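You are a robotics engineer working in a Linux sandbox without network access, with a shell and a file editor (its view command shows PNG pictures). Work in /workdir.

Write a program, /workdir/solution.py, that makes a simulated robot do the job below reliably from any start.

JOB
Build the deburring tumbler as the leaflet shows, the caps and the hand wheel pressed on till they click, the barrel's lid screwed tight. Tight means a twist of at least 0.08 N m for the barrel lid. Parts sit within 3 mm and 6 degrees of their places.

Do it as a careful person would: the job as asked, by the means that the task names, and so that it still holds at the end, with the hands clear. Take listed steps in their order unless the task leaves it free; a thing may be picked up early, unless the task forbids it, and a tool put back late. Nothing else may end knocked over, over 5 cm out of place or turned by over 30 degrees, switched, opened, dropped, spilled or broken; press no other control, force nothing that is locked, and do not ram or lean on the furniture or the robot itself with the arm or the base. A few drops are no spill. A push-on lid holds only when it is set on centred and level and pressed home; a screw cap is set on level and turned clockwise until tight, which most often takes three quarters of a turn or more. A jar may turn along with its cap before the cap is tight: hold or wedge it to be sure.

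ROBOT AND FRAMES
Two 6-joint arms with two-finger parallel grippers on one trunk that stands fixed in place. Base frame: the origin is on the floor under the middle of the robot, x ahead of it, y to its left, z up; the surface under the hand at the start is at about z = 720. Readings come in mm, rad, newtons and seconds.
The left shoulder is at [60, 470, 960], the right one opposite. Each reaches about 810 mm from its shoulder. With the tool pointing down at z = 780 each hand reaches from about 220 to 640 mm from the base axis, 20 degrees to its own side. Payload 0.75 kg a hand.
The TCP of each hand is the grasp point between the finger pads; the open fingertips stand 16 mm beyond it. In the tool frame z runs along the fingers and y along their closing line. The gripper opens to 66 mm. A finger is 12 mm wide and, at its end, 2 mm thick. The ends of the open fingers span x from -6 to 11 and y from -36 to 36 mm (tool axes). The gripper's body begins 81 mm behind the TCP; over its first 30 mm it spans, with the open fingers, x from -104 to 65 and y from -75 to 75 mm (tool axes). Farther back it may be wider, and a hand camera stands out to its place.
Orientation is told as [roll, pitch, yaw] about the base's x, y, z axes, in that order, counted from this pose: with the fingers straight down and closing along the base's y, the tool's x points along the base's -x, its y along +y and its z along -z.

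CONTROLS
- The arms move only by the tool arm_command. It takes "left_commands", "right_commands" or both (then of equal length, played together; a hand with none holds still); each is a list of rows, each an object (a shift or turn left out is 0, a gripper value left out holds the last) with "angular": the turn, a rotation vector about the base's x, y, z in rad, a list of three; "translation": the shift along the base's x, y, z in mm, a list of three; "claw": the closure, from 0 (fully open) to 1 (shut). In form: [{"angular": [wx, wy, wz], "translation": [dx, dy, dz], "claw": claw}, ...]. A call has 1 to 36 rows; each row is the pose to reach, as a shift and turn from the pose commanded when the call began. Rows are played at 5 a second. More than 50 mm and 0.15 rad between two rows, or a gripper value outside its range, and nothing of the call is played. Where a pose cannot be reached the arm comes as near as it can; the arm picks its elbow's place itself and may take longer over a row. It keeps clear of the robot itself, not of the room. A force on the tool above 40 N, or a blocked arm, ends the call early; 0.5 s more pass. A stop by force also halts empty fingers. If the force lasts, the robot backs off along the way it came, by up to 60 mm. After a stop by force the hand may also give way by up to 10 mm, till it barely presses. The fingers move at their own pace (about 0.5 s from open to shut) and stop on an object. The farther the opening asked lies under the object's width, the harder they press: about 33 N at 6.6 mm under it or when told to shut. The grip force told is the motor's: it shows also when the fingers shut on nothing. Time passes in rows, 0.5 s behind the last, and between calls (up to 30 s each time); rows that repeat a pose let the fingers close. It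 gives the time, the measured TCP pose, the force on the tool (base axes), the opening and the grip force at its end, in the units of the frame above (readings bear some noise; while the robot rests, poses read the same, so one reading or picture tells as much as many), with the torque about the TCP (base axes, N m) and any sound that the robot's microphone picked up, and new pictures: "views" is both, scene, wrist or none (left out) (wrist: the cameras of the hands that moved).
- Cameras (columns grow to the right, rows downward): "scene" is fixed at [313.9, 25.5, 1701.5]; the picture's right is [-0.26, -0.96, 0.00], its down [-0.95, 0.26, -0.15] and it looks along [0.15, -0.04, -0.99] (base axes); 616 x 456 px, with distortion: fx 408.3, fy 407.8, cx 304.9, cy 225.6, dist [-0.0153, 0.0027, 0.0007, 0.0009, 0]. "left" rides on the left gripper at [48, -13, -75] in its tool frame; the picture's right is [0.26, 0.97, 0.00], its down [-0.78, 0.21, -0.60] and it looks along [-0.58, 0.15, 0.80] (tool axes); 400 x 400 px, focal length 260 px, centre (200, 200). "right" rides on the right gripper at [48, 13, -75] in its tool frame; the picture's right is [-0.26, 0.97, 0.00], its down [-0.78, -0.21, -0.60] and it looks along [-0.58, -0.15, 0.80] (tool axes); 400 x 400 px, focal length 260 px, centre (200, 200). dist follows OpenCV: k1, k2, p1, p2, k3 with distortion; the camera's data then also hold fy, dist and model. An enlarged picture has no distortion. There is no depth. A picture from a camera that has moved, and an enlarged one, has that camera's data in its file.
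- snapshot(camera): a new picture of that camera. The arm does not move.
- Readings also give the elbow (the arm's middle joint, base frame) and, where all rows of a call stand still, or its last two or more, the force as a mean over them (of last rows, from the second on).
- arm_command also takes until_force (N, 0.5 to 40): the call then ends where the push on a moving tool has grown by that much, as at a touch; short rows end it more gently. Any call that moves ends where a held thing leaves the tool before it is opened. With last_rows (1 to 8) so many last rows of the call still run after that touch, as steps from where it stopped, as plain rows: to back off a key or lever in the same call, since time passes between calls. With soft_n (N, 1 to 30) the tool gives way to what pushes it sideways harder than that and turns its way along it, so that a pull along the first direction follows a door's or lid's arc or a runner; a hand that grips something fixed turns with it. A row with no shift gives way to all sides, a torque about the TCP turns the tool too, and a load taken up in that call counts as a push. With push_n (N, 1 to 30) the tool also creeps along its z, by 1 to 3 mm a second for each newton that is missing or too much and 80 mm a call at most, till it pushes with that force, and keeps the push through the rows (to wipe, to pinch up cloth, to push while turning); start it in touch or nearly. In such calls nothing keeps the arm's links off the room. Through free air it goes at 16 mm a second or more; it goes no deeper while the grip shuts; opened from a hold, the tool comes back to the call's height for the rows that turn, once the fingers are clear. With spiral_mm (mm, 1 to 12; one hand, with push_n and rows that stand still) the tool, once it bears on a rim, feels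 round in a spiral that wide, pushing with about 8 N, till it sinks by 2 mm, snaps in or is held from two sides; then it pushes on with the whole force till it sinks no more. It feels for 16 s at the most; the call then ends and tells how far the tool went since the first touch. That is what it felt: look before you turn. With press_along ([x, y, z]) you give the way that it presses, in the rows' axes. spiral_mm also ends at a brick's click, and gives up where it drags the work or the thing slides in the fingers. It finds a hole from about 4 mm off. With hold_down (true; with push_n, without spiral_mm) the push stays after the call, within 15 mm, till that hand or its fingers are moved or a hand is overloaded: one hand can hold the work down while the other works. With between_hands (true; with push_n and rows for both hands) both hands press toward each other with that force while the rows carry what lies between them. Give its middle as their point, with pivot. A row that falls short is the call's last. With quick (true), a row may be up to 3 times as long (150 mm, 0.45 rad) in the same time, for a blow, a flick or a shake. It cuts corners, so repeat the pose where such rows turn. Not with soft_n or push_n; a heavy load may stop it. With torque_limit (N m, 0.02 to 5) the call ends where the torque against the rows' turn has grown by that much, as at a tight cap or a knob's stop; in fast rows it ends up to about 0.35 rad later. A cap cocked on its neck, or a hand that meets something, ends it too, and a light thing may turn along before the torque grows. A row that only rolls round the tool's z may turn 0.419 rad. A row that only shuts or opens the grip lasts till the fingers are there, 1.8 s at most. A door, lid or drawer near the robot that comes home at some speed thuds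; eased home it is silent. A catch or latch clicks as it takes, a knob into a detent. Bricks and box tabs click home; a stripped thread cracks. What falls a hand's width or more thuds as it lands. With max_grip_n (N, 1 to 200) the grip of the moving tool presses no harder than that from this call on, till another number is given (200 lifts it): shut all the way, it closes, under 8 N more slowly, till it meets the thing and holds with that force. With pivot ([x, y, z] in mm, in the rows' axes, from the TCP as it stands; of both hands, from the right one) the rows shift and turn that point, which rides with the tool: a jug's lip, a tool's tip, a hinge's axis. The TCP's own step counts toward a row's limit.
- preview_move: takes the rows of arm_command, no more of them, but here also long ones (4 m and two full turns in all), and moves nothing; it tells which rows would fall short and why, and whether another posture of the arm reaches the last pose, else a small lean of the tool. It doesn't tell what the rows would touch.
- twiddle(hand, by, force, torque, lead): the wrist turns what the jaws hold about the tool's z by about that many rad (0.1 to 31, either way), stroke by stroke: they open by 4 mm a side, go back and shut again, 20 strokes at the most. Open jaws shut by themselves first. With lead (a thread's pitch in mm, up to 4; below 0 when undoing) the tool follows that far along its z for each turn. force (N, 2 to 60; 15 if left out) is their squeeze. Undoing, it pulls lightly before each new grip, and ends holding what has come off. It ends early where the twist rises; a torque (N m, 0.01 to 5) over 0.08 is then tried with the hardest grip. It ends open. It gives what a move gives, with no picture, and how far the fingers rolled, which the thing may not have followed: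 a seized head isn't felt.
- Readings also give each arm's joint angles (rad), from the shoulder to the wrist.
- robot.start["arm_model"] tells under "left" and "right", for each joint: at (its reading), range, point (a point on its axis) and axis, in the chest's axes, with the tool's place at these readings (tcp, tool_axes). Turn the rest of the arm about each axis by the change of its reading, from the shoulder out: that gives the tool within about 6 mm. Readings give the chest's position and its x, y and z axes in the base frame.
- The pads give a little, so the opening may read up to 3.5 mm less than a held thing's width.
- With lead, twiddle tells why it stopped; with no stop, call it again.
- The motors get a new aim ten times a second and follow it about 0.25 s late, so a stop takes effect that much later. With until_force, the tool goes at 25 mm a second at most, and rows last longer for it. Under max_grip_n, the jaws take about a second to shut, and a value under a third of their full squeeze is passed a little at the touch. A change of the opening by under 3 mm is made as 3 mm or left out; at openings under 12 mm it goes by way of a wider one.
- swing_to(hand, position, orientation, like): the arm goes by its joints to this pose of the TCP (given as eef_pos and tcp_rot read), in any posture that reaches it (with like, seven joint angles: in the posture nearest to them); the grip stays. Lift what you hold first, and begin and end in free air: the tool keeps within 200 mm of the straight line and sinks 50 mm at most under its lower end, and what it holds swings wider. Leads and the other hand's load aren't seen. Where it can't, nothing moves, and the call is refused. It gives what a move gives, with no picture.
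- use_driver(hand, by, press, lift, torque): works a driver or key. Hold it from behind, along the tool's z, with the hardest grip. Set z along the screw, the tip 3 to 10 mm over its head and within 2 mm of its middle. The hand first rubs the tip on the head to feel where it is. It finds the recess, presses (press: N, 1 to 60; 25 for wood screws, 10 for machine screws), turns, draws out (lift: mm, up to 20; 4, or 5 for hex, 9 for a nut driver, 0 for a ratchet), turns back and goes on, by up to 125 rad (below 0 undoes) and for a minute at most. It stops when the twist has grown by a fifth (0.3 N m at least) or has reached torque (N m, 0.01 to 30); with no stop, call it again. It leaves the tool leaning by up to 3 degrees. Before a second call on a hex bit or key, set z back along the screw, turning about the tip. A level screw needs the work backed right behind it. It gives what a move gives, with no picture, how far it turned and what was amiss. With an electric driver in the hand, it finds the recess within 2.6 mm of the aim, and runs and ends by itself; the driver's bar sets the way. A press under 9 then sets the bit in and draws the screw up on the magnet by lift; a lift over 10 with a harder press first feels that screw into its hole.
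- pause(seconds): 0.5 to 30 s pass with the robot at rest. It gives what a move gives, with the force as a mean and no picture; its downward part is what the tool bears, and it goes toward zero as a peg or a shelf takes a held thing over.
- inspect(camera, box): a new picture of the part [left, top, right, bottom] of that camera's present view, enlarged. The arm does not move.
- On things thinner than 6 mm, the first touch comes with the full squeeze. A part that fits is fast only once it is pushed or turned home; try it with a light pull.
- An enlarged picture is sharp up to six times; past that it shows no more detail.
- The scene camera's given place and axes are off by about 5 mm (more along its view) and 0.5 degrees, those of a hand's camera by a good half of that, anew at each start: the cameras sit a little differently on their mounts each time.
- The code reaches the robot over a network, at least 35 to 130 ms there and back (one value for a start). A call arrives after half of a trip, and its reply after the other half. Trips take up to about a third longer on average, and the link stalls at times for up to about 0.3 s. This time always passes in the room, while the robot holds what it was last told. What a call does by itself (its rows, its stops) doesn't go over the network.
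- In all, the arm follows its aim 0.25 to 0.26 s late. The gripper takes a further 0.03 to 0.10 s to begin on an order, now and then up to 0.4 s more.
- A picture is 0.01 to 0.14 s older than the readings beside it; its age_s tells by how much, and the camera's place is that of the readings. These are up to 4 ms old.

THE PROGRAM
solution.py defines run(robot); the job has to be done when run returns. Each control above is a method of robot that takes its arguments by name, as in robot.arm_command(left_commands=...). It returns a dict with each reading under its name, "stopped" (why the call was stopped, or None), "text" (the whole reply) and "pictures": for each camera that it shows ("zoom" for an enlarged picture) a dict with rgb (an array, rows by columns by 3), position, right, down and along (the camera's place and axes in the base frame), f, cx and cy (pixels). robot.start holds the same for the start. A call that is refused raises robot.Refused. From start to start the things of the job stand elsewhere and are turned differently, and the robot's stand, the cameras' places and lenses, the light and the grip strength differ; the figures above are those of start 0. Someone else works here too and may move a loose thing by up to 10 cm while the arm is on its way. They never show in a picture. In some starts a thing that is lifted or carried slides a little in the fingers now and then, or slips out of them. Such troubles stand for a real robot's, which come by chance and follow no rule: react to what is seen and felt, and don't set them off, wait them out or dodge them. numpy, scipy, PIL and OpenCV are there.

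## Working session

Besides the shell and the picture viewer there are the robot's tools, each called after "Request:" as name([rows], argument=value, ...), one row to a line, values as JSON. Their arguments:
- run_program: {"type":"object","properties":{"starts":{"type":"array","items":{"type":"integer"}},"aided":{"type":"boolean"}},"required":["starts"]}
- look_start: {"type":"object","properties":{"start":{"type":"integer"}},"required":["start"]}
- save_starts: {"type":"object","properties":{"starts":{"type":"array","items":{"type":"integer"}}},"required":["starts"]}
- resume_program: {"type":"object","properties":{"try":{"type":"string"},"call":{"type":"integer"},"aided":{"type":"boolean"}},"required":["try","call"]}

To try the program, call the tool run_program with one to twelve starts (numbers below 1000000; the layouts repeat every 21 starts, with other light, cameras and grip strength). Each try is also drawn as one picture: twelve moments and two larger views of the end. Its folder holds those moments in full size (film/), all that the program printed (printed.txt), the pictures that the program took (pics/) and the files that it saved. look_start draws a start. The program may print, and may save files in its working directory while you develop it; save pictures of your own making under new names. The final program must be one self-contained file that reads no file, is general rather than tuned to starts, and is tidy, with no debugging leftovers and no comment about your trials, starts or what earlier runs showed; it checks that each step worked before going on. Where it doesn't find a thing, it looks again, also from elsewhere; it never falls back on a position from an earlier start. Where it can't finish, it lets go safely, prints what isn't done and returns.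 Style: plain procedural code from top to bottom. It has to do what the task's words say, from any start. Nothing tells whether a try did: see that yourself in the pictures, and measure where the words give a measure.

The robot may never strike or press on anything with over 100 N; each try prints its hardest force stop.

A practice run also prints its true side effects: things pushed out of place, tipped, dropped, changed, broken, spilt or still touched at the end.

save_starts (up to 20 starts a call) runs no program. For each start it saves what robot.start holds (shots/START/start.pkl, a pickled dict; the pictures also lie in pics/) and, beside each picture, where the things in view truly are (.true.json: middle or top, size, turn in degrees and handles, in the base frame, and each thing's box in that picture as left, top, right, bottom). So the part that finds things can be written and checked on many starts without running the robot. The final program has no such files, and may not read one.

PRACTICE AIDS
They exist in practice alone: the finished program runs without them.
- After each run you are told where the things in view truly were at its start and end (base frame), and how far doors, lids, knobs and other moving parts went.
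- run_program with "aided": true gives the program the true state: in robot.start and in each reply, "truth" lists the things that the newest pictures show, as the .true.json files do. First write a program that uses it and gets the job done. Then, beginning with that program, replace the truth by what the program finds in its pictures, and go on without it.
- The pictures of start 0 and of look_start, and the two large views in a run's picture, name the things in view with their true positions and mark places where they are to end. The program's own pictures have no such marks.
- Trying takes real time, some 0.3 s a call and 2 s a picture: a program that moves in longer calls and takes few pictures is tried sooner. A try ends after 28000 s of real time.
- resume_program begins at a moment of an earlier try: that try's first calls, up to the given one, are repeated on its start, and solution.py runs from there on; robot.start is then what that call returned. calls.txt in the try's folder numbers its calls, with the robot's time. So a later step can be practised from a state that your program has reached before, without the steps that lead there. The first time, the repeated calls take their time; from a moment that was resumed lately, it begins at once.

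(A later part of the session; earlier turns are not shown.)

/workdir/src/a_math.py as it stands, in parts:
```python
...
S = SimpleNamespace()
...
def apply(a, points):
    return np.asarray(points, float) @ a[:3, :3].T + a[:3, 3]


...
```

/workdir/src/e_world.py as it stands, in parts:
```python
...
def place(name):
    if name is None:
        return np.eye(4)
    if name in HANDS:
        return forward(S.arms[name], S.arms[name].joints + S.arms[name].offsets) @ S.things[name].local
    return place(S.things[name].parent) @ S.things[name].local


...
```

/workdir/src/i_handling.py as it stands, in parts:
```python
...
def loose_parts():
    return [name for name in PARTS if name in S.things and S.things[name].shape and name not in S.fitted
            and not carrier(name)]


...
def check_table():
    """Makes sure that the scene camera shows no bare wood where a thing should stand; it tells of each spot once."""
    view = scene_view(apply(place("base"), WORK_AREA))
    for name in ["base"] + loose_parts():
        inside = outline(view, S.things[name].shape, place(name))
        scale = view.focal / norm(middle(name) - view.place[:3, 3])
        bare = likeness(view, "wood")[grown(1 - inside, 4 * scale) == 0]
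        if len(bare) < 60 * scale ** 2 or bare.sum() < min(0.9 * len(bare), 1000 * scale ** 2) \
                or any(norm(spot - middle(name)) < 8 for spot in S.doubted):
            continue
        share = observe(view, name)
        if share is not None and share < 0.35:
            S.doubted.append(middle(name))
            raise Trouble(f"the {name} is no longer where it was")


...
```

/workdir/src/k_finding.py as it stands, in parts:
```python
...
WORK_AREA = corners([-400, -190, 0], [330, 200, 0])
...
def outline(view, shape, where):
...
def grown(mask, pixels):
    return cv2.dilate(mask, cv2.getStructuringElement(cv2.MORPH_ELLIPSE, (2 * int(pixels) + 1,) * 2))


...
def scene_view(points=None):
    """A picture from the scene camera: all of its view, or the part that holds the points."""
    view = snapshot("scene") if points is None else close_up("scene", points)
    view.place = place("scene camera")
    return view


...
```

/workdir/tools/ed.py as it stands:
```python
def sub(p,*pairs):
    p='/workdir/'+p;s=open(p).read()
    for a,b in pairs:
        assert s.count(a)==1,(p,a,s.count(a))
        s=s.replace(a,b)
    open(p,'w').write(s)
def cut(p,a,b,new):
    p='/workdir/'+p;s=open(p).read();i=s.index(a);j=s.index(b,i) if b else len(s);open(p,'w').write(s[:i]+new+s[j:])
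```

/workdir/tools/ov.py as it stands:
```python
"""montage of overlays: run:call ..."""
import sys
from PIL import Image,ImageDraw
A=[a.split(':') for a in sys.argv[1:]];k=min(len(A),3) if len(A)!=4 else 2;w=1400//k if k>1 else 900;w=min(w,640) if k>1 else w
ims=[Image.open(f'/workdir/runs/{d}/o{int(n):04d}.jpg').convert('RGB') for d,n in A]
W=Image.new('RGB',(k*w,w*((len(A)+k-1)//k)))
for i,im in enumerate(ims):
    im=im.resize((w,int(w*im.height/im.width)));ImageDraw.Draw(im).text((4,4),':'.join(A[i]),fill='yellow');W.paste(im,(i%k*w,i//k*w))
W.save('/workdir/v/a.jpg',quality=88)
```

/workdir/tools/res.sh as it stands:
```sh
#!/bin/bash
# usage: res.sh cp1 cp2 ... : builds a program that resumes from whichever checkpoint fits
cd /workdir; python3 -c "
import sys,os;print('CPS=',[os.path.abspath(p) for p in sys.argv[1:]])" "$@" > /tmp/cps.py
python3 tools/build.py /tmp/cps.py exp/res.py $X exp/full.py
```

```bash
cd /workdir && cat src/k_finding.py; python3 tools/ov.py 044_start42:802
```

```text
# ---------------------------------------------------------------- finding things

# For each kind of part: its colour, and the least and the most area that shows it from above.
KINDS = {"barrel": ("yellow", 1200, 9000), "pan": ("pale", 3000, 9500), "drive": ("red", 700, 2600),
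         "idle": ("grey", 1100, 3600), "wheel": ("black", 600, 2200), "lid": ("black", 400, 1600),
         "cap": ("orange", 180, 2200), "block": ("pale", 90, 2600)}
PARTS = ["barrel", "pan", "drive", "idle", "wheel", "lid"] + [f"{part} {n}" for part in ("cap", "block") for n in range(1, 5)]
WORK_AREA = corners([-400, -190, 0], [330, 200, 0])


def on_table(position, rotation):
    """A pose relative to the table, from a position and axes in the robot's frame."""
    return inverse(place("table")) @ pose(position, rotation)


def outline(view, shape, where):
    mask = np.zeros(view.image.shape[:2], np.uint8)
    for body in shape.bodies:
        points = apply(where, body)
        if apply(inverse(view.place), points)[:, 2].min() > 5:
            cv2.fillConvexPoly(mask, cv2.convexHull(np.round(project(view, points) * 8).astype(np.int32)), 1, shift=3)
    return mask


def grown(mask, pixels):
    return cv2.dilate(mask, cv2.getStructuringElement(cv2.MORPH_ELLIPSE, (2 * int(pixels) + 1,) * 2))


def patches(view, mask, height):
    """The outline and the area of each patch of a mask, laid on a level over the table."""
    result = []
    for contour in cv2.findContours(mask.astype(np.uint8), cv2.RETR_EXTERNAL, cv2.CHAIN_APPROX_SIMPLE)[0]:
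        if len(contour) > 3:
            points = on_level(view, contour[:, 0], place("table")[2, 3] + height)[:, :2].astype(np.float32)
            result.append((points, cv2.contourArea(points)))
    return sorted(result, key=lambda patch: -patch[1])


def balance_colours(view):
    """Judges a camera's colour cast by the wood around the base."""
    spots = np.array([[x, y, 0] for x in range(-260, 261, 10) for y in range(-160, 161, 10) if abs(x) > 110 or abs(y) > 80])
    view.place = place(view.camera + " camera")
    pixels = project(view, apply(place("base"), spots))
    colours = lookup(cv2.blur(view.image, (3, 3)), pixels[in_frame(view, pixels)][None])[0] + 1
    colours = colours[colours[:, 1] > 0.6 * np.median(colours[:, 1])]
    factors = (WOOD / np.median(colours / colours[:, 1:2], axis=0)).astype(np.float32)
    S.balance[view.camera] = S.balance[view.camera] * factors
    view.image, view.maps = view.image * factors, {}


def scene_view(points=None):
    """A picture from the scene camera: all of its view, or the part that holds the points."""
    view = snapshot("scene") if points is None else close_up("scene", points)
    view.place = place("scene camera")
    return view


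def find_base():
    """The base is the blue patch of its size; a yellow arrow marks its far end."""
    view = scene_view()
    red, _, blue = cv2.split(cv2.GaussianBlur(view.image, (0, 0), 1.0) + 4)
    bluish = (blue - red) / (blue + red)
    for points, _ in patches(view, bluish > np.median(bluish) + 0.2, 20):
        centre, (length, width), angle = cv2.minAreaRect(points)
        if abs(max(length, width) - 180) > 22 or abs(min(length, width) - 116) > 20:
            continue
        frame = on_table([*centre, place("table")[2, 3]], turn(Z * (angle + 90 * (width > length)) * DEG))
        settle("base", "table", frame, spread([6, 6, 0.03], [0.03, 0.03, 3]), BASE)
        balance_colours(view)
        view = scene_view(apply(place("base"), corners([-110, -80, 0], [110, 80, 20])))
        if (observe(view, "base") or 0) < 0.4:
            return False
        view.place = place("scene camera")
        arrows = project(view, apply(place("base"), [[[66, -43, 20], [-66, 43, 20]]]))
        ahead, behind = lookup(cv2.blur(likeness(view, "yellow"), (9, 9)), arrows)[0]
        if behind > ahead:
            relabel("base", pose(rotation=turn(Z * np.pi)))
        return True
    return False


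def sides(points):
    """Start, direction and length of the straight sides of a patch, which lies to their left."""
    ends = cv2.approxPolyDP(points, 7, True)[::int(np.sign(cv2.contourArea(points, True))), 0].astype(float)
    ends = np.c_[ends, np.full(len(ends), place("table")[2, 3])]
    return [(a, unit(b - a), norm(b - a)) for a, b in zip(ends, np.roll(ends, -1, axis=0))]


def find_surroundings():
    """Finds the table's edge before the left arm, and the leaflet that stands behind the base."""
    view = scene_view()
    wood = cv2.morphologyEx((likeness(view, "wood") > 0.5).astype(np.uint8), cv2.MORPH_OPEN, np.ones((3, 3)))
    table = cv2.convexHull(patches(view, wood, 0)[0][0])
    inward = place("base")[:3, 3] - S.arms["left"].shoulder
    start, along, _ = max(sides(table), key=lambda side: side[2] * (np.cross(Z, side[1]) @ inward))
    settle("edge", "table", on_table(start, turn(Z * heading(along))), np.zeros(6))
    fronts = []
    for points, area in patches(view, likeness(view, "pale") > 0.5, 0):
        for start, along, length in sides(points) if area > 12000 else ():
            before = start + along * length / 2 - np.cross(Z, along) * 12
            if 250 < length < 460 and lookup(wood, project(view, before[None, None]))[0, 0] \
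                    and cv2.pointPolygonTest(table, tuple(before[:2] + 24 * np.cross(Z, along)[:2]), False) > 0:
                fronts.append((norm(before - place("base")[:3, 3]), start, along, length))
    if fronts:
        _, start, along, length = min(fronts, key=lambda front: front[0])
        settle("leaflet", "table", on_table(start + along * max(length / 2, 202), turn(Z * heading(along))), np.zeros(6), LEAFLET)
    return bool(fronts)


def agreement(view, part, where, blockers):
    """How well a part's outline holds its colour, and nothing but that."""
    shape, tint = SHAPES[part], KINDS[part][0]
    colour = likeness(view, tint) if part != "drive" else np.maximum(likeness(view, tint), likeness(view, "grey"))
    inside = outline(view, shape, where)
    around = grown(inside, 3 * view.focal / norm(where[:3, 3] - view.place[:3, 3]) + 1) - inside
    clear = sum((outline(view, *blocker) for blocker in blockers), 0 * inside) == 0
    return float(colour[(inside > 0) & clear].sum() / (((inside > 0) & clear).sum() + 1)
                 - colour[(around > 0) & clear].sum() / (((around > 0) & clear).sum() + 1))


def blotches(view, part, blockers):
    """Middle, direction, area and length of each patch of a part's colour that lies outside the blockers."""
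    taken = grown(sum(outline(view, *blocker) for blocker in blockers), 2)
    mask = ((likeness(view, KINDS[part][0]) > 0.4) & (taken == 0)).astype(np.uint8)
    result = []
    for points, area in patches(view, cv2.morphologyEx(mask, cv2.MORPH_CLOSE, np.ones((3, 3))), 20):
        centre, (length, width), angle = cv2.minAreaRect(points)
        spot = np.r_[centre, place("table")[2, 3] + 20]
        if apply(inverse(place("edge")), spot)[1] > 0:
            result.append((spot, (angle + 90 * (width > length)) * DEG, area, max(length, width)))
    return result


def scene_view_of(spot, reach):
    return scene_view(spot + corners([-reach, -reach, 0], [reach, reach, 0]))


def fit_part(view, part, spot, direction, blockers):
    """The score and the pose of a part that stands at a spot; a roller lies on its rest."""
    shape, options = SHAPES[part], []
    for yaw in {"drive": (0, 180), "block": range(0, 180, 15), "cap": range(0, 180, 15)}.get(part, (0,)):
        frame = pose(Z * (place("table")[2, 3] + 20 * (part in ROLLERS)), turn(Z * (direction + yaw * DEG)) @ RESTS[part][0])
        centre = apply(frame, shape.middle if part != "drive" else 0 * X)
        frame = shifted(frame, on_level(view, project(view, spot), centre[2]) - centre)
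        errors = lever(pose(apply(frame, shape.middle)), frame[:3, 3]) * spread([4, 4, 0.1], [0.1, 0.1, 0.1 if part in ROUND else 6])
        change, _, share, _ = match(view, shape, frame, errors @ errors.T, blockers)
        frame = nudged(frame, change)
        options.append((share + agreement(view, part, frame, blockers), frame))
    return max(options, key=lambda option: option[0])


def find_parts(names, overview):
    """Finds loose parts in a picture of the table.  Gives the names of those that it did not find."""
    camera = overview.camera
    overview.place = place(camera + " camera")
    missing = []
    for part, (_, least, most) in KINDS.items():
        wanted, radius = [name for name in names if kind(name) == part], SHAPES[part].radius
        blockers = [(thing.shape, place(name)) for name, thing in S.things.items() if thing.shape and name not in ("rest", camera)]
        found = []
        for spot, direction, area, length in blotches(overview, part, blockers) if wanted else ():
            if least < area < most and length < 2.3 * radius + 10:
                view = scene_view_of(spot, radius + 10) if camera == "scene" else overview
                near = [(shape, where) for shape, where in blockers
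                        if norm(apply(where, shape.middle) - spot) < shape.radius + 3 * radius + 30]
                found.append((*fit_part(view, part, spot, direction, near), view))
                say(part, apply(inverse(place("base")), spot), round(area), found[-1][0])
        found = sorted((option for option in found if option[0] > 1.0), key=lambda option: -option[0])
        for name, (_, frame, view) in zip(wanted, found):
            put(name, "table", frame, spread([4, 4, 0.3 if part in ROLLERS else 0.03], [0.03, 0.03, 4 * (part not in ROUND)]))
            observe(view, name)
        missing += wanted[len(found):]
    return missing


def put(name, parent, where, sigma):
    """Takes a part to be at a pose; its errors are given in the robot's axes."""
    settle(name, parent, inverse(place(parent)) @ where, np.zeros(6))
    S.things[name].shape = SHAPES[kind(name)]
    stir(name, sigma)


def forget(name):
    """Takes a part's place to be unknown.  Gives where it was last."""
    if name not in S.things:
        return place("base")[:3, 3]
    last = apply(place(name), SHAPES[kind(name)].middle)
    adopt(name, "table")
    S.things[name].shape = None
    return last


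# ---------------------------------------------------------------- finding a part that has fallen

def relief(name, spots):
    """The height of whatever else lies under each of the spots."""
    heights = np.full(spots.shape[:-1], place("table")[2, 3])
    for shape, back, _ in surroundings(name):
        for planes in shape.solids:
            normals = planes[:, :3] @ back[:3, :3]
            rise = np.where(abs(normals[:, 2]) < 1e-6, 1e-6, normals[:, 2])
            levels = -(spots @ normals[:, :2].T + planes[:, :3] @ back[:3, 3] + planes[:, 3]) / rise
            top, bottom = levels[..., rise > 0].min(-1), levels[..., rise < 0].max(-1)
            heights = np.where(top > bottom, np.maximum(heights, top), heights)
    return heights


def ways_to_lie(name, spot, rest, count):
    """Axes with which a part may lie flat or lean on something near a spot, each with the places of its middle."""
    shape, random = SHAPES[kind(name)], np.random.default_rng(0)
    half, flat = int(shape.radius) + 30, count // 8
    heights = relief(name, spot[:2] + np.mgrid[-half:half + 1, -half:half + 1].transpose(1, 2, 0))
    shifts = np.mgrid[-28:29:4, -28:29:4].reshape(2, -1).T
    points = np.vstack([cloud(shape)[::len(cloud(shape)) // 150 + 1], *shape.bodies]) - shape.middle
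    for index in range(count):
        tilt = np.r_[random.normal(size=2), 0] * min(0.3, 12 / shape.radius) * (index >= flat)
        rotation = turn(tilt) @ turn(Z * 2 * np.pi * (index + random.random() * (index >= flat)) / flat) @ rest
        turned = points @ rotation.T
        cells = shifts[:, None] + np.round(turned[:, :2]).astype(int) + half
        levels = (heights[cells[..., 0], cells[..., 1]] - turned[:, 2]).max(1)
        keep = (levels + turned[:, 2].min() > place("table")[2, 3] + 0.5) | (index < flat)
        if keep.any():
            yield rotation, np.c_[spot[:2] + shifts, levels][keep]


def resemblance(view, part, rotation, places):
    """How well a picture shows a part with these axes, for each place of its middle."""
    shape, centre = SHAPES[part], places.mean(0)
    rows = visible_edges(view, shape, pose(centre - rotation @ shape.middle, rotation), [], margin=-1000)
    points, tangents, inward, weight = (row[::len(row) // 60 + 1] for row in rows)
    normals = edge_geometry(view, points, tangents, inward, centre)[1]
    blur = round(2 * view.focal / norm(centre - view.place[:3, 3]))
    return edge_scores(view, blur, KINDS[part][0], project(view, points + (places - centre)[:, None]), normals) @ weight / weight.sum()


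def fit_fallen(views, part, frame):
    """The score and the pose of a part, fitted in several pictures from a guess."""
    shape, scores = SHAPES[part], []
    errors = lever(pose(apply(frame, shape.middle)), frame[:3, 3]) * spread(3, 2 + 100 / shape.radius)
    covariance = errors @ errors.T
    for view in views * 2:
        covariance = covariance + errors @ errors.T / 25
        change, evidence, share, _ = match(view, shape, frame, covariance, view.blockers)
        frame, covariance = nudged(frame, change), np.linalg.inv(np.linalg.inv(covariance) + evidence)
        scores.append(share + agreement(view, part, frame, view.fingers))
    return np.mean(scores[len(views):]), frame


def views_of(name):
    """Pictures of the spot where a part is thought to be, from the scene camera and from two sides."""
    spot, radius = middle(name), S.things[name].shape.radius
    views = [scene_view_of(spot, radius + 70)]
    views[0].blockers, views[0].fingers = in_the_way(views[0], name), []
    for hand in sorted(HANDS, key=lambda hand: norm(spot - S.arms[hand].shoulder)):
        for azimuth in (0.6, -0.6):
            if len(views) < 3 and view_from(hand, spot, azimuth, 0, 170 + radius / 2):
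                view = hand_view(hand)
                observe(view, "base")
                view.place, view.blockers = place(hand + " camera"), in_the_way(view, name)
                view.fingers = [(finger_shape(S.arms[hand].width), place(hand))]
                views.append(view)
        park(hand)
    return views


def lay_to_rest(name, frame):
    """Takes a part to lie in a pose, or flat on the table if it nearly does so."""
    part, rotation, sigma = kind(name), frame[:3, :3], spread(1.5, 3)
    centre = apply(frame, SHAPES[part].middle)
    if part in ROUND + ROLLERS:
        rotation = rotation @ turn(Z * np.arctan2(rotation[2, 1], rotation[2, 0]))
    frame = pose(centre - rotation @ SHAPES[part].middle, rotation)
    for up in [side * axis for axis in np.eye(3) for side in (1, -1) if angle_between(rotation @ axis * side, Z) < 9 * DEG]:
        flat = shifted(resting(part, turn_onto(rotation @ up, Z) @ rotation), [*centre[:2], place("table")[2, 3]])
        if centre[2] - apply(flat, SHAPES[part].middle)[2] < 3:
            frame, sigma = flat, spread([1.5, 1.5, 0.03], [0.03, 0.03, 3])
    put(name, "table", frame, sigma)


def track_down(name, last):
    """Finds a part however it lies, beginning near where it was last.  Tells whether it found it."""
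    part, shape, best = kind(name), SHAPES[kind(name)], (0.0, None)
    family = {"pale", "grey", "black"} if KINDS[part][0] in ("pale", "grey", "black") else {KINDS[part][0]}
    known = [(thing.shape, place(other)) for other, thing in S.things.items() if thing.shape and other != "base"
             and (KINDS[kind(other)][0] in family if other in PARTS else other != "rest" or part not in ROLLERS)]
    spots = [spot for spot, _, area, _ in blotches(scene_view(apply(place("base"), WORK_AREA)), part, known)
             if KINDS[part][1] / 2 < area < KINDS[part][2] * 1.5]
    for spot in sorted(spots, key=lambda spot: norm(spot - last))[:3] + [np.r_[last[:2], place("table")[2, 3] + 20]]:
        put(name, "table", pose(spot - shape.middle), np.zeros(6))
        try:
            views = views_of(name)
        finally:
            forget(name)
        for rest in RESTS[part]:
            guesses = []
            for rotation, places in ways_to_lie(name, spot, rest, 1600 // len(RESTS[part])):
                scores = sum(resemblance(view, part, rotation, places) for view in views)
                guesses.append((scores.max(), pose(places[scores.argmax()] - rotation @ shape.middle, rotation)))
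            guesses.sort(key=lambda guess: -guess[0])
            fits = [fit_fallen(views, part, frame) for _, frame in guesses[:20 // len(RESTS[part])]]
            say("track", name, len(views), round(guesses[0][0], 2), [round(fit[0], 2) for fit in fits])
            best = max([best] + fits, key=lambda fit: fit[0])
        if best[0] > 1.25:
            break
    if best[0] > 0.9:
        lay_to_rest(name, best[1])
        say("tracked", name, round(best[0], 2), inbase(name), true(name))
    return best[0] > 0.9
```

View /workdir/v/a.jpg

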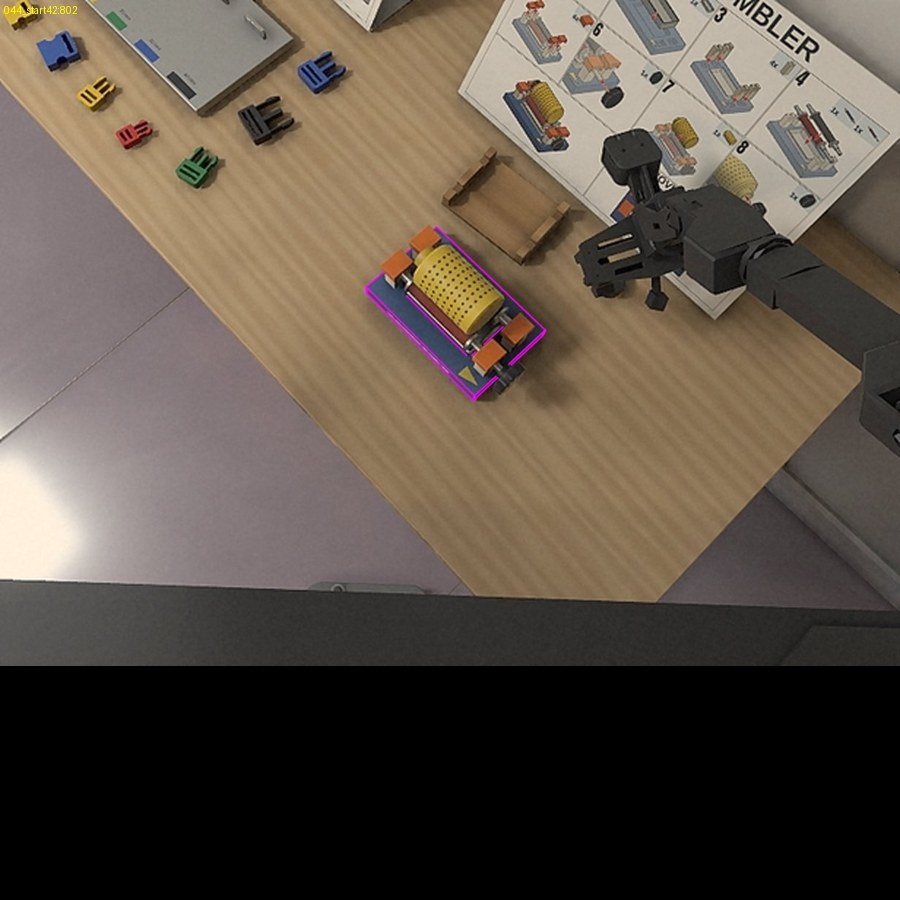

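```bash
cd /workdir && python3 - <<'E'
exec(open('/workdir/tools/ed.py').read())
sub('src/i_handling.py',('''    view = scene_view(apply(place("base"), WORK_AREA))
    for name in ["base"] + loose_parts():''','''    view = scene_view(apply(place("base"), WORK_AREA))
    built = sum(outline(view, S.things[name].shape, place(name)) for name in S.fitted)
    for name in ["base"] + loose_parts():'''),
('''[grown(1 - inside, 4 * scale) == 0]''','''[grown(1 - inside, 4 * scale) + built == 0]'''))
E
cat exp/res.py; tools/res.sh runs/044_start44/cp_13lid_731.pkl
```

```text
def set_up(robot):
    import glob
    best=None
    for p in CPS:
        d=pickle.load(open(p,'rb'))[1]
        e=norm(np.array(d['readings']['right_joint angles'])-robot.start['right_joint angles'])+abs(d['readings']['clock']-robot.start['clock'])*1e-3
        if best is None or e<best[0]: best=e,p
    restore(robot,best[1]);take_readings(robot.start);say('restored',best)
    after_restore()
def after_restore():
    if 'lid' in S.fitted:
        for t in steps_left():
            n=[n for n in PARTS if kind(n)==t.part and n not in S.fitted][0]
            S.things[n].shape=SHAPES[t.part];S.fitted[n]=t;fix_in_place(n)
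```

Request:
resume_program(try="044_start44", call=731, aided=true)

```text
start 44: the program ran to its end; ended at 1330 s after 175 calls; force stops 0; side effects: barrel lid on the floor; picture: runs/045_start44/film.png
truly, at the start (base frame, mm): chip pan middle [447.0, 34.0, 730.0], turned -132.0 degrees; bearing block middle [553.0, 174.0, 743.0], turned -95.0 degrees; bearing block middle [511.0, 107.0, 743.0], turned -152.0 degrees; bearing block middle [602.0, 86.0, 743.0], turned -123.0 degrees; bearing block middle [557.0, 53.0, 743.0], turned -154.0 degrees; drive roller middle [624.0, -113.0, 740.0], turned 134.0 degrees; idle roller middle [667.0, -142.0, 740.0], turned 134.0 degrees; tumbler barrel middle [611.0, -21.0, 769.0], turned 23.0 degrees; bearing cap middle [249.0, -185.0, 726.0], turned -130.0 degrees; bearing cap middle [268.0, -125.0, 726.0], turned -130.0 degrees; bearing cap middle [352.0, -59.0, 726.0], turned -165.0 degrees; bearing cap middle [305.0, -105.0, 726.0], turned -134.0 degrees; hand wheel middle [350.0, -253.0, 729.0], turned 40.0 degrees; barrel lid middle [439.0, -277.0, 727.0], turned 7.0 degrees; tumbler base middle [491.0, -110.0, 730.0], turned -135.0 degrees; leaflet middle [710.0, -328.0, 853.0], turned -135.0 degrees
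truly, at the end (base frame, mm): chip pan middle [490.0, -110.0, 740.0], turned -135.0 degrees; bearing block middle [557.0, -74.0, 753.0], turned -135.0 degrees; bearing block middle [425.0, -145.0, 753.0], turned -135.0 degrees; bearing block middle [456.0, -176.0, 753.0], turned -135.0 degrees; drive roller middle [468.0, -102.0, 767.0], turned 135.0 degrees; idle roller middle [507.0, -125.0, 767.0], turned 135.0 degrees; tumbler barrel middle [495.0, -107.0, 797.0], turned -45.0 degrees; bearing cap middle [557.0, -74.0, 773.0], turned -135.0 degrees; bearing cap middle [425.0, -145.0, 773.0], turned 45.0 degrees; bearing cap middle [527.0, -43.0, 773.0], turned -135.0 degrees; bearing cap middle [456.0, -176.0, 773.0], turned -135.0 degrees; hand wheel middle [405.0, -165.0, 767.0], turned 135.0 degrees; barrel lid middle [344.0, -758.0, 7.0], turned 147.0 degrees; leaflet middle [710.0, -328.0, 853.0], turned -135.0 degrees; tumbler base middle [491.0, -110.0, 730.0], turned -135.0 degrees
Trouble: the left fingers stopped at 0.0 mm, not at about 33
Trouble: the left arm did not get there: stopped in row 15 (left hand): the held thing left the tool; the commanded pose is now the measured one
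The lid was not put back: it has slipped out of the fingers
Trouble: no grip takes the lid to its place
Trouble: no grip takes the lid to its place
Trouble: no lid is to be seen
Trouble: no grip takes the lid to its place
Not done: lid
```

```bash
cd /workdir && grep -v -E "in place|obs scene" runs/045_start44/dev.txt | cut -c1-170 | head -70
```

```text
[731] restored (0.0010000000000000009, '/workdir/runs/044_start44/cp_13lid_731.pkl')
[737] survey [] [('lid', '[ 155.64   80.78   -0.03   -0.     -0.03 -132.21]')]
[737] checkpoint 13lid_737
[737] ==== take lid right True 33 4.9 [ 155.64   80.78   -0.03   -0.     -0.03 -132.21]
[739]   obs right 259 lid 0.8 [-0.04  0.72  0.12  0.02  0.01  0.  ] sd [0.85 0.8  0.72 0.26 0.26 0.27]
[744]   obs right 259 lid 0.85 [ 0.04 -0.07  0.4  -0.   -0.    0.  ] sd [0.59 0.52 0.63 0.25 0.25 0.27]
[747]   obs right 259 lid 0.91 [ 1.    0.44  1.07  0.26 -0.62  0.01] sd [0.49 0.31 0.58 0.49 0.69 0.41]
[747] hold lid True [ 1.53 -0.07 -1.18  0.05 -0.36 -0.02]
[749]   obs right 259 lid 0.85 [ 0.21  0.23 -0.3   0.1  -0.1   0.01] sd [0.29 0.32 0.49 0.81 0.65 0.45]
[749] hold lid True [ 1.27 -0.11 -0.83  0.07 -0.49 -0.03]
[756]   obs right 259 lid 0.8 [-0.63 -0.01 -0.22 -0.01  0.    0.  ] sd [0.99 0.98 0.71 0.26 0.26 0.27]
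[756] ==== take lid left False 33 3.6 [  -1.21 -139.57    0.04   -0.02   -0.      8.96]
[759]   obs left 259 base 0.89 [-0.33 -0.48 -2.28  0.27  0.16 -0.07] sd [1.32 1.23 1.25 0.27 0.28 0.32]
[759]   obs left 259 lid 0.95 [-3.51  6.3  -0.32 -0.13 -0.14 -0.  ] sd [0.88 1.1  0.33 0.17 0.18 0.2 ]
[764]   obs left 259 lid 0.95 [ 0.48 -0.48 -0.98 -0.03 -0.05 -0.01] sd [1.   1.13 0.51 0.2  0.2  0.23]
[765] TROUBLE the left fingers stopped at 0.0 mm, not at about 33
[776] lid [-343.67    2.82   19.98] 1315 0.44892509550348986
[777] lid [   1.4  -121.54   20.04] 799 1.8367069637015094
[778] lid [-396.04  254.51   19.88] 546 0.7313935829452719
[779] lid [-448.36  -40.     20.  ] 444 0.39905737010838493
[779] survey [] [('lid', '[   3.68 -119.56    0.04   -0.01   -0.03 -131.91]')]
[779] checkpoint 13lid_779
[779] ==== take lid left True 33 4.9 [   3.68 -119.56    0.04   -0.01   -0.03 -131.91]
[781]   obs left 259 lid 0.95 [ 1.24 -0.65  0.08 -0.01 -0.02  0.  ] sd [0.83 0.84 0.74 0.26 0.26 0.28]
[787]   obs left 259 lid 0.86 [-0.22  0.68 -0.11 -0.06 -0.02 -0.01] sd [0.59 0.61 0.63 0.26 0.26 0.28]
[790]   obs left 259 left fingers 0.68 [-0.   -0.    0.01 -0.    0.    0.  ] sd [0.06 0.07 0.24 0.06 0.06 0.12]
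[790]   obs left 259 lid 0.85 [-0.11  0.34  0.26  0.26  0.09 -0.01] sd [0.37 0.48 0.55 0.65 0.54 0.42]
[790] hold lid True [ 0.83  0.1  -0.52 -0.07  0.21  0.03]
[792]   obs left 259 lid 0.9 [-0.    0.08  0.07 -0.01 -0.08 -0.  ] sd [0.27 0.38 0.45 0.67 0.51 0.46]
[792] hold lid True [ 0.88  0.14 -0.6  -0.12  0.16  0.05]
[799]   obs left 259 lid 0.93 [ 1.28  0.2  -0.02  0.01 -0.    0.01] sd [0.99 1.   0.65 0.26 0.26 0.28]
[799] ==== take lid left False 33 3.6 [  60.02 -138.32   -0.     -0.01   -0.02 -106.56]
[801]   obs left 259 base 0.91 [-0.08 -0.   -1.76  0.17  0.18  0.01] sd [1.02 1.22 1.21 0.27 0.28 0.3 ]
[801]   obs left 259 lid 0.92 [-2.74  6.12 -0.35 -0.1  -0.15 -0.  ] sd [1.08 1.06 0.35 0.18 0.18 0.27]
[806]   obs left 259 lid 0.98 [ 0.01 -0.03 -0.91 -0.04 -0.03  0.  ] sd [0.85 1.17 0.51 0.21 0.19 0.27]
[809]   obs left 259 lid 0.89 [ 0.49 -0.92 -0.16 -0.11 -0.05 -0.  ] sd [0.45 0.73 0.45 0.67 0.51 0.41]
[809] hold lid True [ 0.9  -0.02  0.63  0.   -0.02 -0.  ]
[810]    !! stopped in row 15 (left hand): the held thing left the tool; the commanded pose is now the measured one ['heard: thud', 'stopped in row 15 (left hand): the he
[810] TROUBLE the left arm did not get there: stopped in row 15 (left hand): the held thing left the tool; the commanded pose is now the measured one
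[811] TROUBLE in put_back it has slipped out of the fingers
[813]    !! None ['heard: thud']
[821] track lid 1 0.25 [np.float64(0.51), np.float64(0.2), np.float64(0.2), np.float64(0.19), np.float64(0.18), np.float64(0.19), np.float64(0.18), np.float64(0.2), np.fl
[821] track lid 1 0.32 [np.float64(0.55), np.float64(0.51), np.float64(0.74), np.float64(0.77), np.float64(0.79), np.float64(0.81), np.float64(0.74), np.float64(0.25), np
[824]   obs right 259 base 0.5 [ 0.03 -1.07 -0.19 -0.1   0.01 -0.21] sd [0.85 1.07 0.94 0.26 0.26 0.29]
[827]   obs left 259 base 0.62 [-0.24 -0.96  0.12 -0.08 -0.03 -0.08] sd [0.85 1.14 1.08 0.26 0.27 0.3 ]
[828] track lid 3 0.8 [np.float64(0.24), np.float64(0.19), np.float64(0.23), np.float64(0.37), np.float64(0.29), np.float64(0.33), np.float64(0.38), np.float64(0.26), np.
[828] track lid 3 0.81 [np.float64(0.35), np.float64(0.55), np.float64(0.54), np.float64(0.34), np.float64(0.29), np.float64(0.36), np.float64(0.37), np.float64(0.33), np
[831]   obs left 259 base None [ 0.  0.  0. -0. -0. -0.] sd [1.73 1.22 1.9  0.27 0.27 0.3 ]
[832] track lid 2 0.89 [np.float64(0.82), np.float64(0.82), np.float64(0.76), np.float64(0.82), np.float64(0.79), np.float64(0.77), np.float64(0.73), np.float64(0.79), np
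[832] track lid 2 0.89 [np.float64(0.71), np.float64(0.7), np.float64(0.88), np.float64(0.75), np.float64(0.9), np.float64(0.7), np.float64(0.77), np.float64(0.78), np.fl
[835]   obs left 259 base 0.71 [-0.48 -0.48 -0.03 -0.11 -0.01 -0.14] sd [0.88 0.89 0.84 0.26 0.27 0.29]
[837]   obs left 259 base 0.59 [ 1.48  0.28  0.83 -0.19 -0.12  0.16] sd [1.04 0.84 0.94 0.26 0.26 0.29]
[838] track lid 3 0.9 [np.float64(0.44), np.float64(0.63), np.float64(0.5), np.float64(0.5), np.float64(0.38), np.float64(0.39), np.float64(0.47), np.float64(0.6), np.flo
[838] track lid 3 0.9 [np.float64(0.53), np.float64(0.44), np.float64(0.45), np.float64(0.45), np.float64(0.53), np.float64(0.53), np.float64(0.53), np.float64(0.53), np.
[838] tracked lid 0.9 [-352.57    5.32   12.86   67.63  -83.29   55.68] TRUE bearing block [-72.8 -21.9  33. ] yaw -135.0 tilt 0 base [491.0, -110.0, 730.0] -135.0
[838] survey [] [('lid', '[-352.57    5.32   12.86   67.63  -83.29   55.68]')]
[838] checkpoint 13lid_838
[838] TROUBLE no grip takes the lid to its place
[846]   obs left 259 base None [ 0.  0.  0.  0. -0.  0.] sd [1.7  1.22 1.88 0.27 0.27 0.3 ]
[847] track lid 2 0.89 [np.float64(0.82), np.float64(0.82), np.float64(0.8), np.float64(0.83), np.float64(0.84), np.float64(0.82), np.float64(0.82), np.float64(0.81), np.
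[847] track lid 2 0.88 [np.float64(0.74), np.float64(0.73), np.float64(0.9), np.float64(0.84), np.float64(0.9), np.float64(0.9), np.float64(0.78), np.float64(0.72), np.fl
[850]   obs left 259 base None [ 0.  0. -0. -0.  0.  0.] sd [2.12 1.33 2.3  0.27 0.26 0.3 ]
[851] track lid 2 0.63 [np.float64(0.58), np.float64(0.57), np.float64(0.53), np.float64(0.6), np.float64(0.61), np.float64(0.6), np.float64(0.6), np.float64(0.57), np.fl
[851] track lid 2 0.64 [np.float64(0.68), np.float64(0.68), np.float64(0.67), np.float64(0.53), np.float64(0.72), np.float64(0.66), np.float64(0.68), np.float64(0.59), np
[852] track lid 1 0.25 [np.float64(0.32), np.float64(0.3), np.float64(0.33), np.float64(0.32), np.float64(0.32), np.float64(0.32), np.float64(0.31), np.float64(0.32), np.
[852] track lid 1 0.33 [np.float64(0.54), np.float64(0.54), np.float64(0.51), np.float64(0.51), np.float64(0.54), np.float64(0.56), np.float64(0.52), np.float64(0.51), np
[855]   obs left 259 base None [ 0.  0.  0.  0.  0. -0.] sd [1.75 1.21 1.92 0.27 0.27 0.3 ]
[856] track lid 2 0.93 [np.float64(0.81), np.float64(0.83), np.float64(0.78), np.float64(0.81), np.float64(0.83), np.float64(0.78), np.float64(0.81), np.float64(0.79), np
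[856] track lid 2 0.87 [np.float64(0.68), np.float64(0.69), np.float64(0.74), np.float64(0.67), np.float64(0.68), np.float64(0.75), np.float64(0.81), np.float64(0.76), np
[856] tracked lid 0.92 [-352.39    5.51   13.44   68.17  -84.03   55.22] TRUE bearing block [-72.8 -21.9  33. ] yaw -135.0 tilt 0 base [491.0, -110.0, 730.0] -135.0
```

```bash
cd /workdir && ls runs/045_start44/pics | grep left.png | head -20 | tr '\n' ' '; sed -n 100,116p src/b_shapes.py; sed -n 1,62p src/b_shapes.py
```

```text
817_left.png 822_left.png 840_left.png 846_left.png 849_left.png 851_left.png 858_left.png 860_left.png 865_left.png 868_left.png 887_left.png 891_left.png 895_left.png 897_left.png 907_left.png 911_left.png 916_left.png 925_left.png 929_left.png 935_left.png 
def wheel_shape(rim=19.4, hub=8.0, under=6.0):
    return make_shape([disc(rim, under, 17.9), circle(hub, 0, (1, 0), (0, -1))], [drum(20, under, 18), drum(hub, 0, under)],
                      [(rim, under, 18, 1.0), (hub, 0, under, 1.0)], "black", 0.3, 0.4)


def lid_shape(rim=16.45, top=13.9):
    return make_shape([disc(rim, 0, top)], [drum(16.5, 0, 14)], [(rim, 0, top, 1.0)], "black", 0.4)


def pan_shape(length=51.3, width=28.4, top=19.4):
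    edges = [rectangle([0, 0, top], length, width, Z, trim=4), rectangle([0, 0, 0.5], length, width, -Z, weight=0.3, trim=4)]
    return make_shape(edges, tray((length, width), (length - 3, width - 3), 1.5, top), crease=0.1)


@lru_cache(maxsize=None)
def finger_shape(width):
# ---------------------------------------------------------------- shapes
# A shape has points on its edges (position, tangent, the normals of both faces, weight), round
# walls about its z axis, and convex solids that hide what lies behind them.

STEP = 1.5


def line(a, b, first, second, weight=1.0, trim=0.8):
    a, b = np.array(a, float), np.array(b, float)
    length = norm(b - a)
    along = np.linspace(trim, length - trim, max(2, int((length - 2 * trim) / STEP) + 1))
    rest = np.r_[unit(b - a), first, second, weight]
    return np.c_[a + along[:, None] * unit(b - a), np.tile(rest, (len(along), 1))]


def rectangle(centre, half_x, half_y, face, outward=1, weight=1.0, trim=0.8):
    corners = np.array(centre) + np.array([[-1, -1, 0], [1, -1, 0], [1, 1, 0], [-1, 1, 0]]) * [half_x, half_y, 0]
    return np.vstack([line(corners[i], corners[(i + 1) % 4], face, outward * side, weight, trim)
                      for i, side in enumerate((-Y, X, Y, -X))])


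def uprights(half_x, half_y, low, high, weight=1.0):
    return np.vstack([line([a * half_x, b * half_y, low], [a * half_x, b * half_y, high], a * X, b * Y, weight)
                      for a in (-1, 1) for b in (-1, 1)])


def circle(radius, height, first, second, weight=1.0):
    """The faces' normals are given as (outward, upward)."""
    angles = np.linspace(0, 2 * np.pi, int(2 * np.pi * radius / STEP), endpoint=False)
    out = np.c_[np.cos(angles), np.sin(angles), 0 * angles]
    return np.c_[out * radius + height * Z, np.cross(Z, out), unit(out * first[0] + Z * first[1]),
                 unit(out * second[0] + Z * second[1]), weight + 0 * angles]


def corners(low, high):
    return np.array([[x, y, z] for x in (low[0], high[0]) for y in (low[1], high[1]) for z in (low[2], high[2])], float)


def drum(radius, low, high):
    angles = np.arange(16) * np.pi / 8
    return np.array([[radius * np.cos(a), radius * np.sin(a), z] for a in angles for z in (low, high)])


def tray(outer, inner, floor, top):
    """The floor and the four walls of an open box, from its half sizes."""
    (x, y), (u, v) = outer, inner
    return [corners([-x, -y, 0], [x, y, floor])] + [corners([a, b, 0], [c, d, top]) for a, b, c, d in (
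        (-x, -y, -u, y), (u, -y, x, y), (-x, -y, x, -v), (-x, v, x, y))]


def make_shape(edges, bodies, tubes=(), tint=None, crease=0.7, rough=0.13):
    solids = [np.unique(np.round(ConvexHull(body).equations, 6), axis=0) for body in bodies]
    points = np.vstack(bodies)
    middle = (points.min(0) + points.max(0)) / 2
    return SimpleNamespace(edges=np.vstack(edges) if edges else np.zeros((0, 13)), solids=solids, bodies=bodies,
                           tubes=tubes, tint=tint, crease=crease, rough=rough, middle=middle,
                           radius=np.linalg.norm(points - middle, axis=1).max())


def disc(radius, low, high, weight=1.0):
    """Both rims of a round body."""
    return np.vstack([circle(radius, low, (1, 0), (0, -1), weight), circle(radius, high, (1, 0), (0, 1), weight)])
```

```bash
cd /workdir && python3 - <<'E'
from PIL import Image
import numpy as np
im=Image.new('RGB',(1680,1260))
for k,(p,o,box) in enumerate((('817','0759',(150,55,270,145)),('868','0809',(130,90,290,210)))):
    a=Image.open(f'runs/045_start44/pics/{p}_left.png').convert('RGB').crop(box).resize((840,630),Image.BICUBIC)
    b=Image.open(f'runs/045_start44/o{o}.jpg').crop([2*v for v in box]).resize((840,630),Image.BICUBIC)
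    a=Image.fromarray((255*(np.array(a)/255)**.6).astype('uint8'))
    im.paste(a,(0,630*k));im.paste(b,(840,630*k))
im.save('v/a.jpg',quality=88)
E
```

```text
(no output)
```

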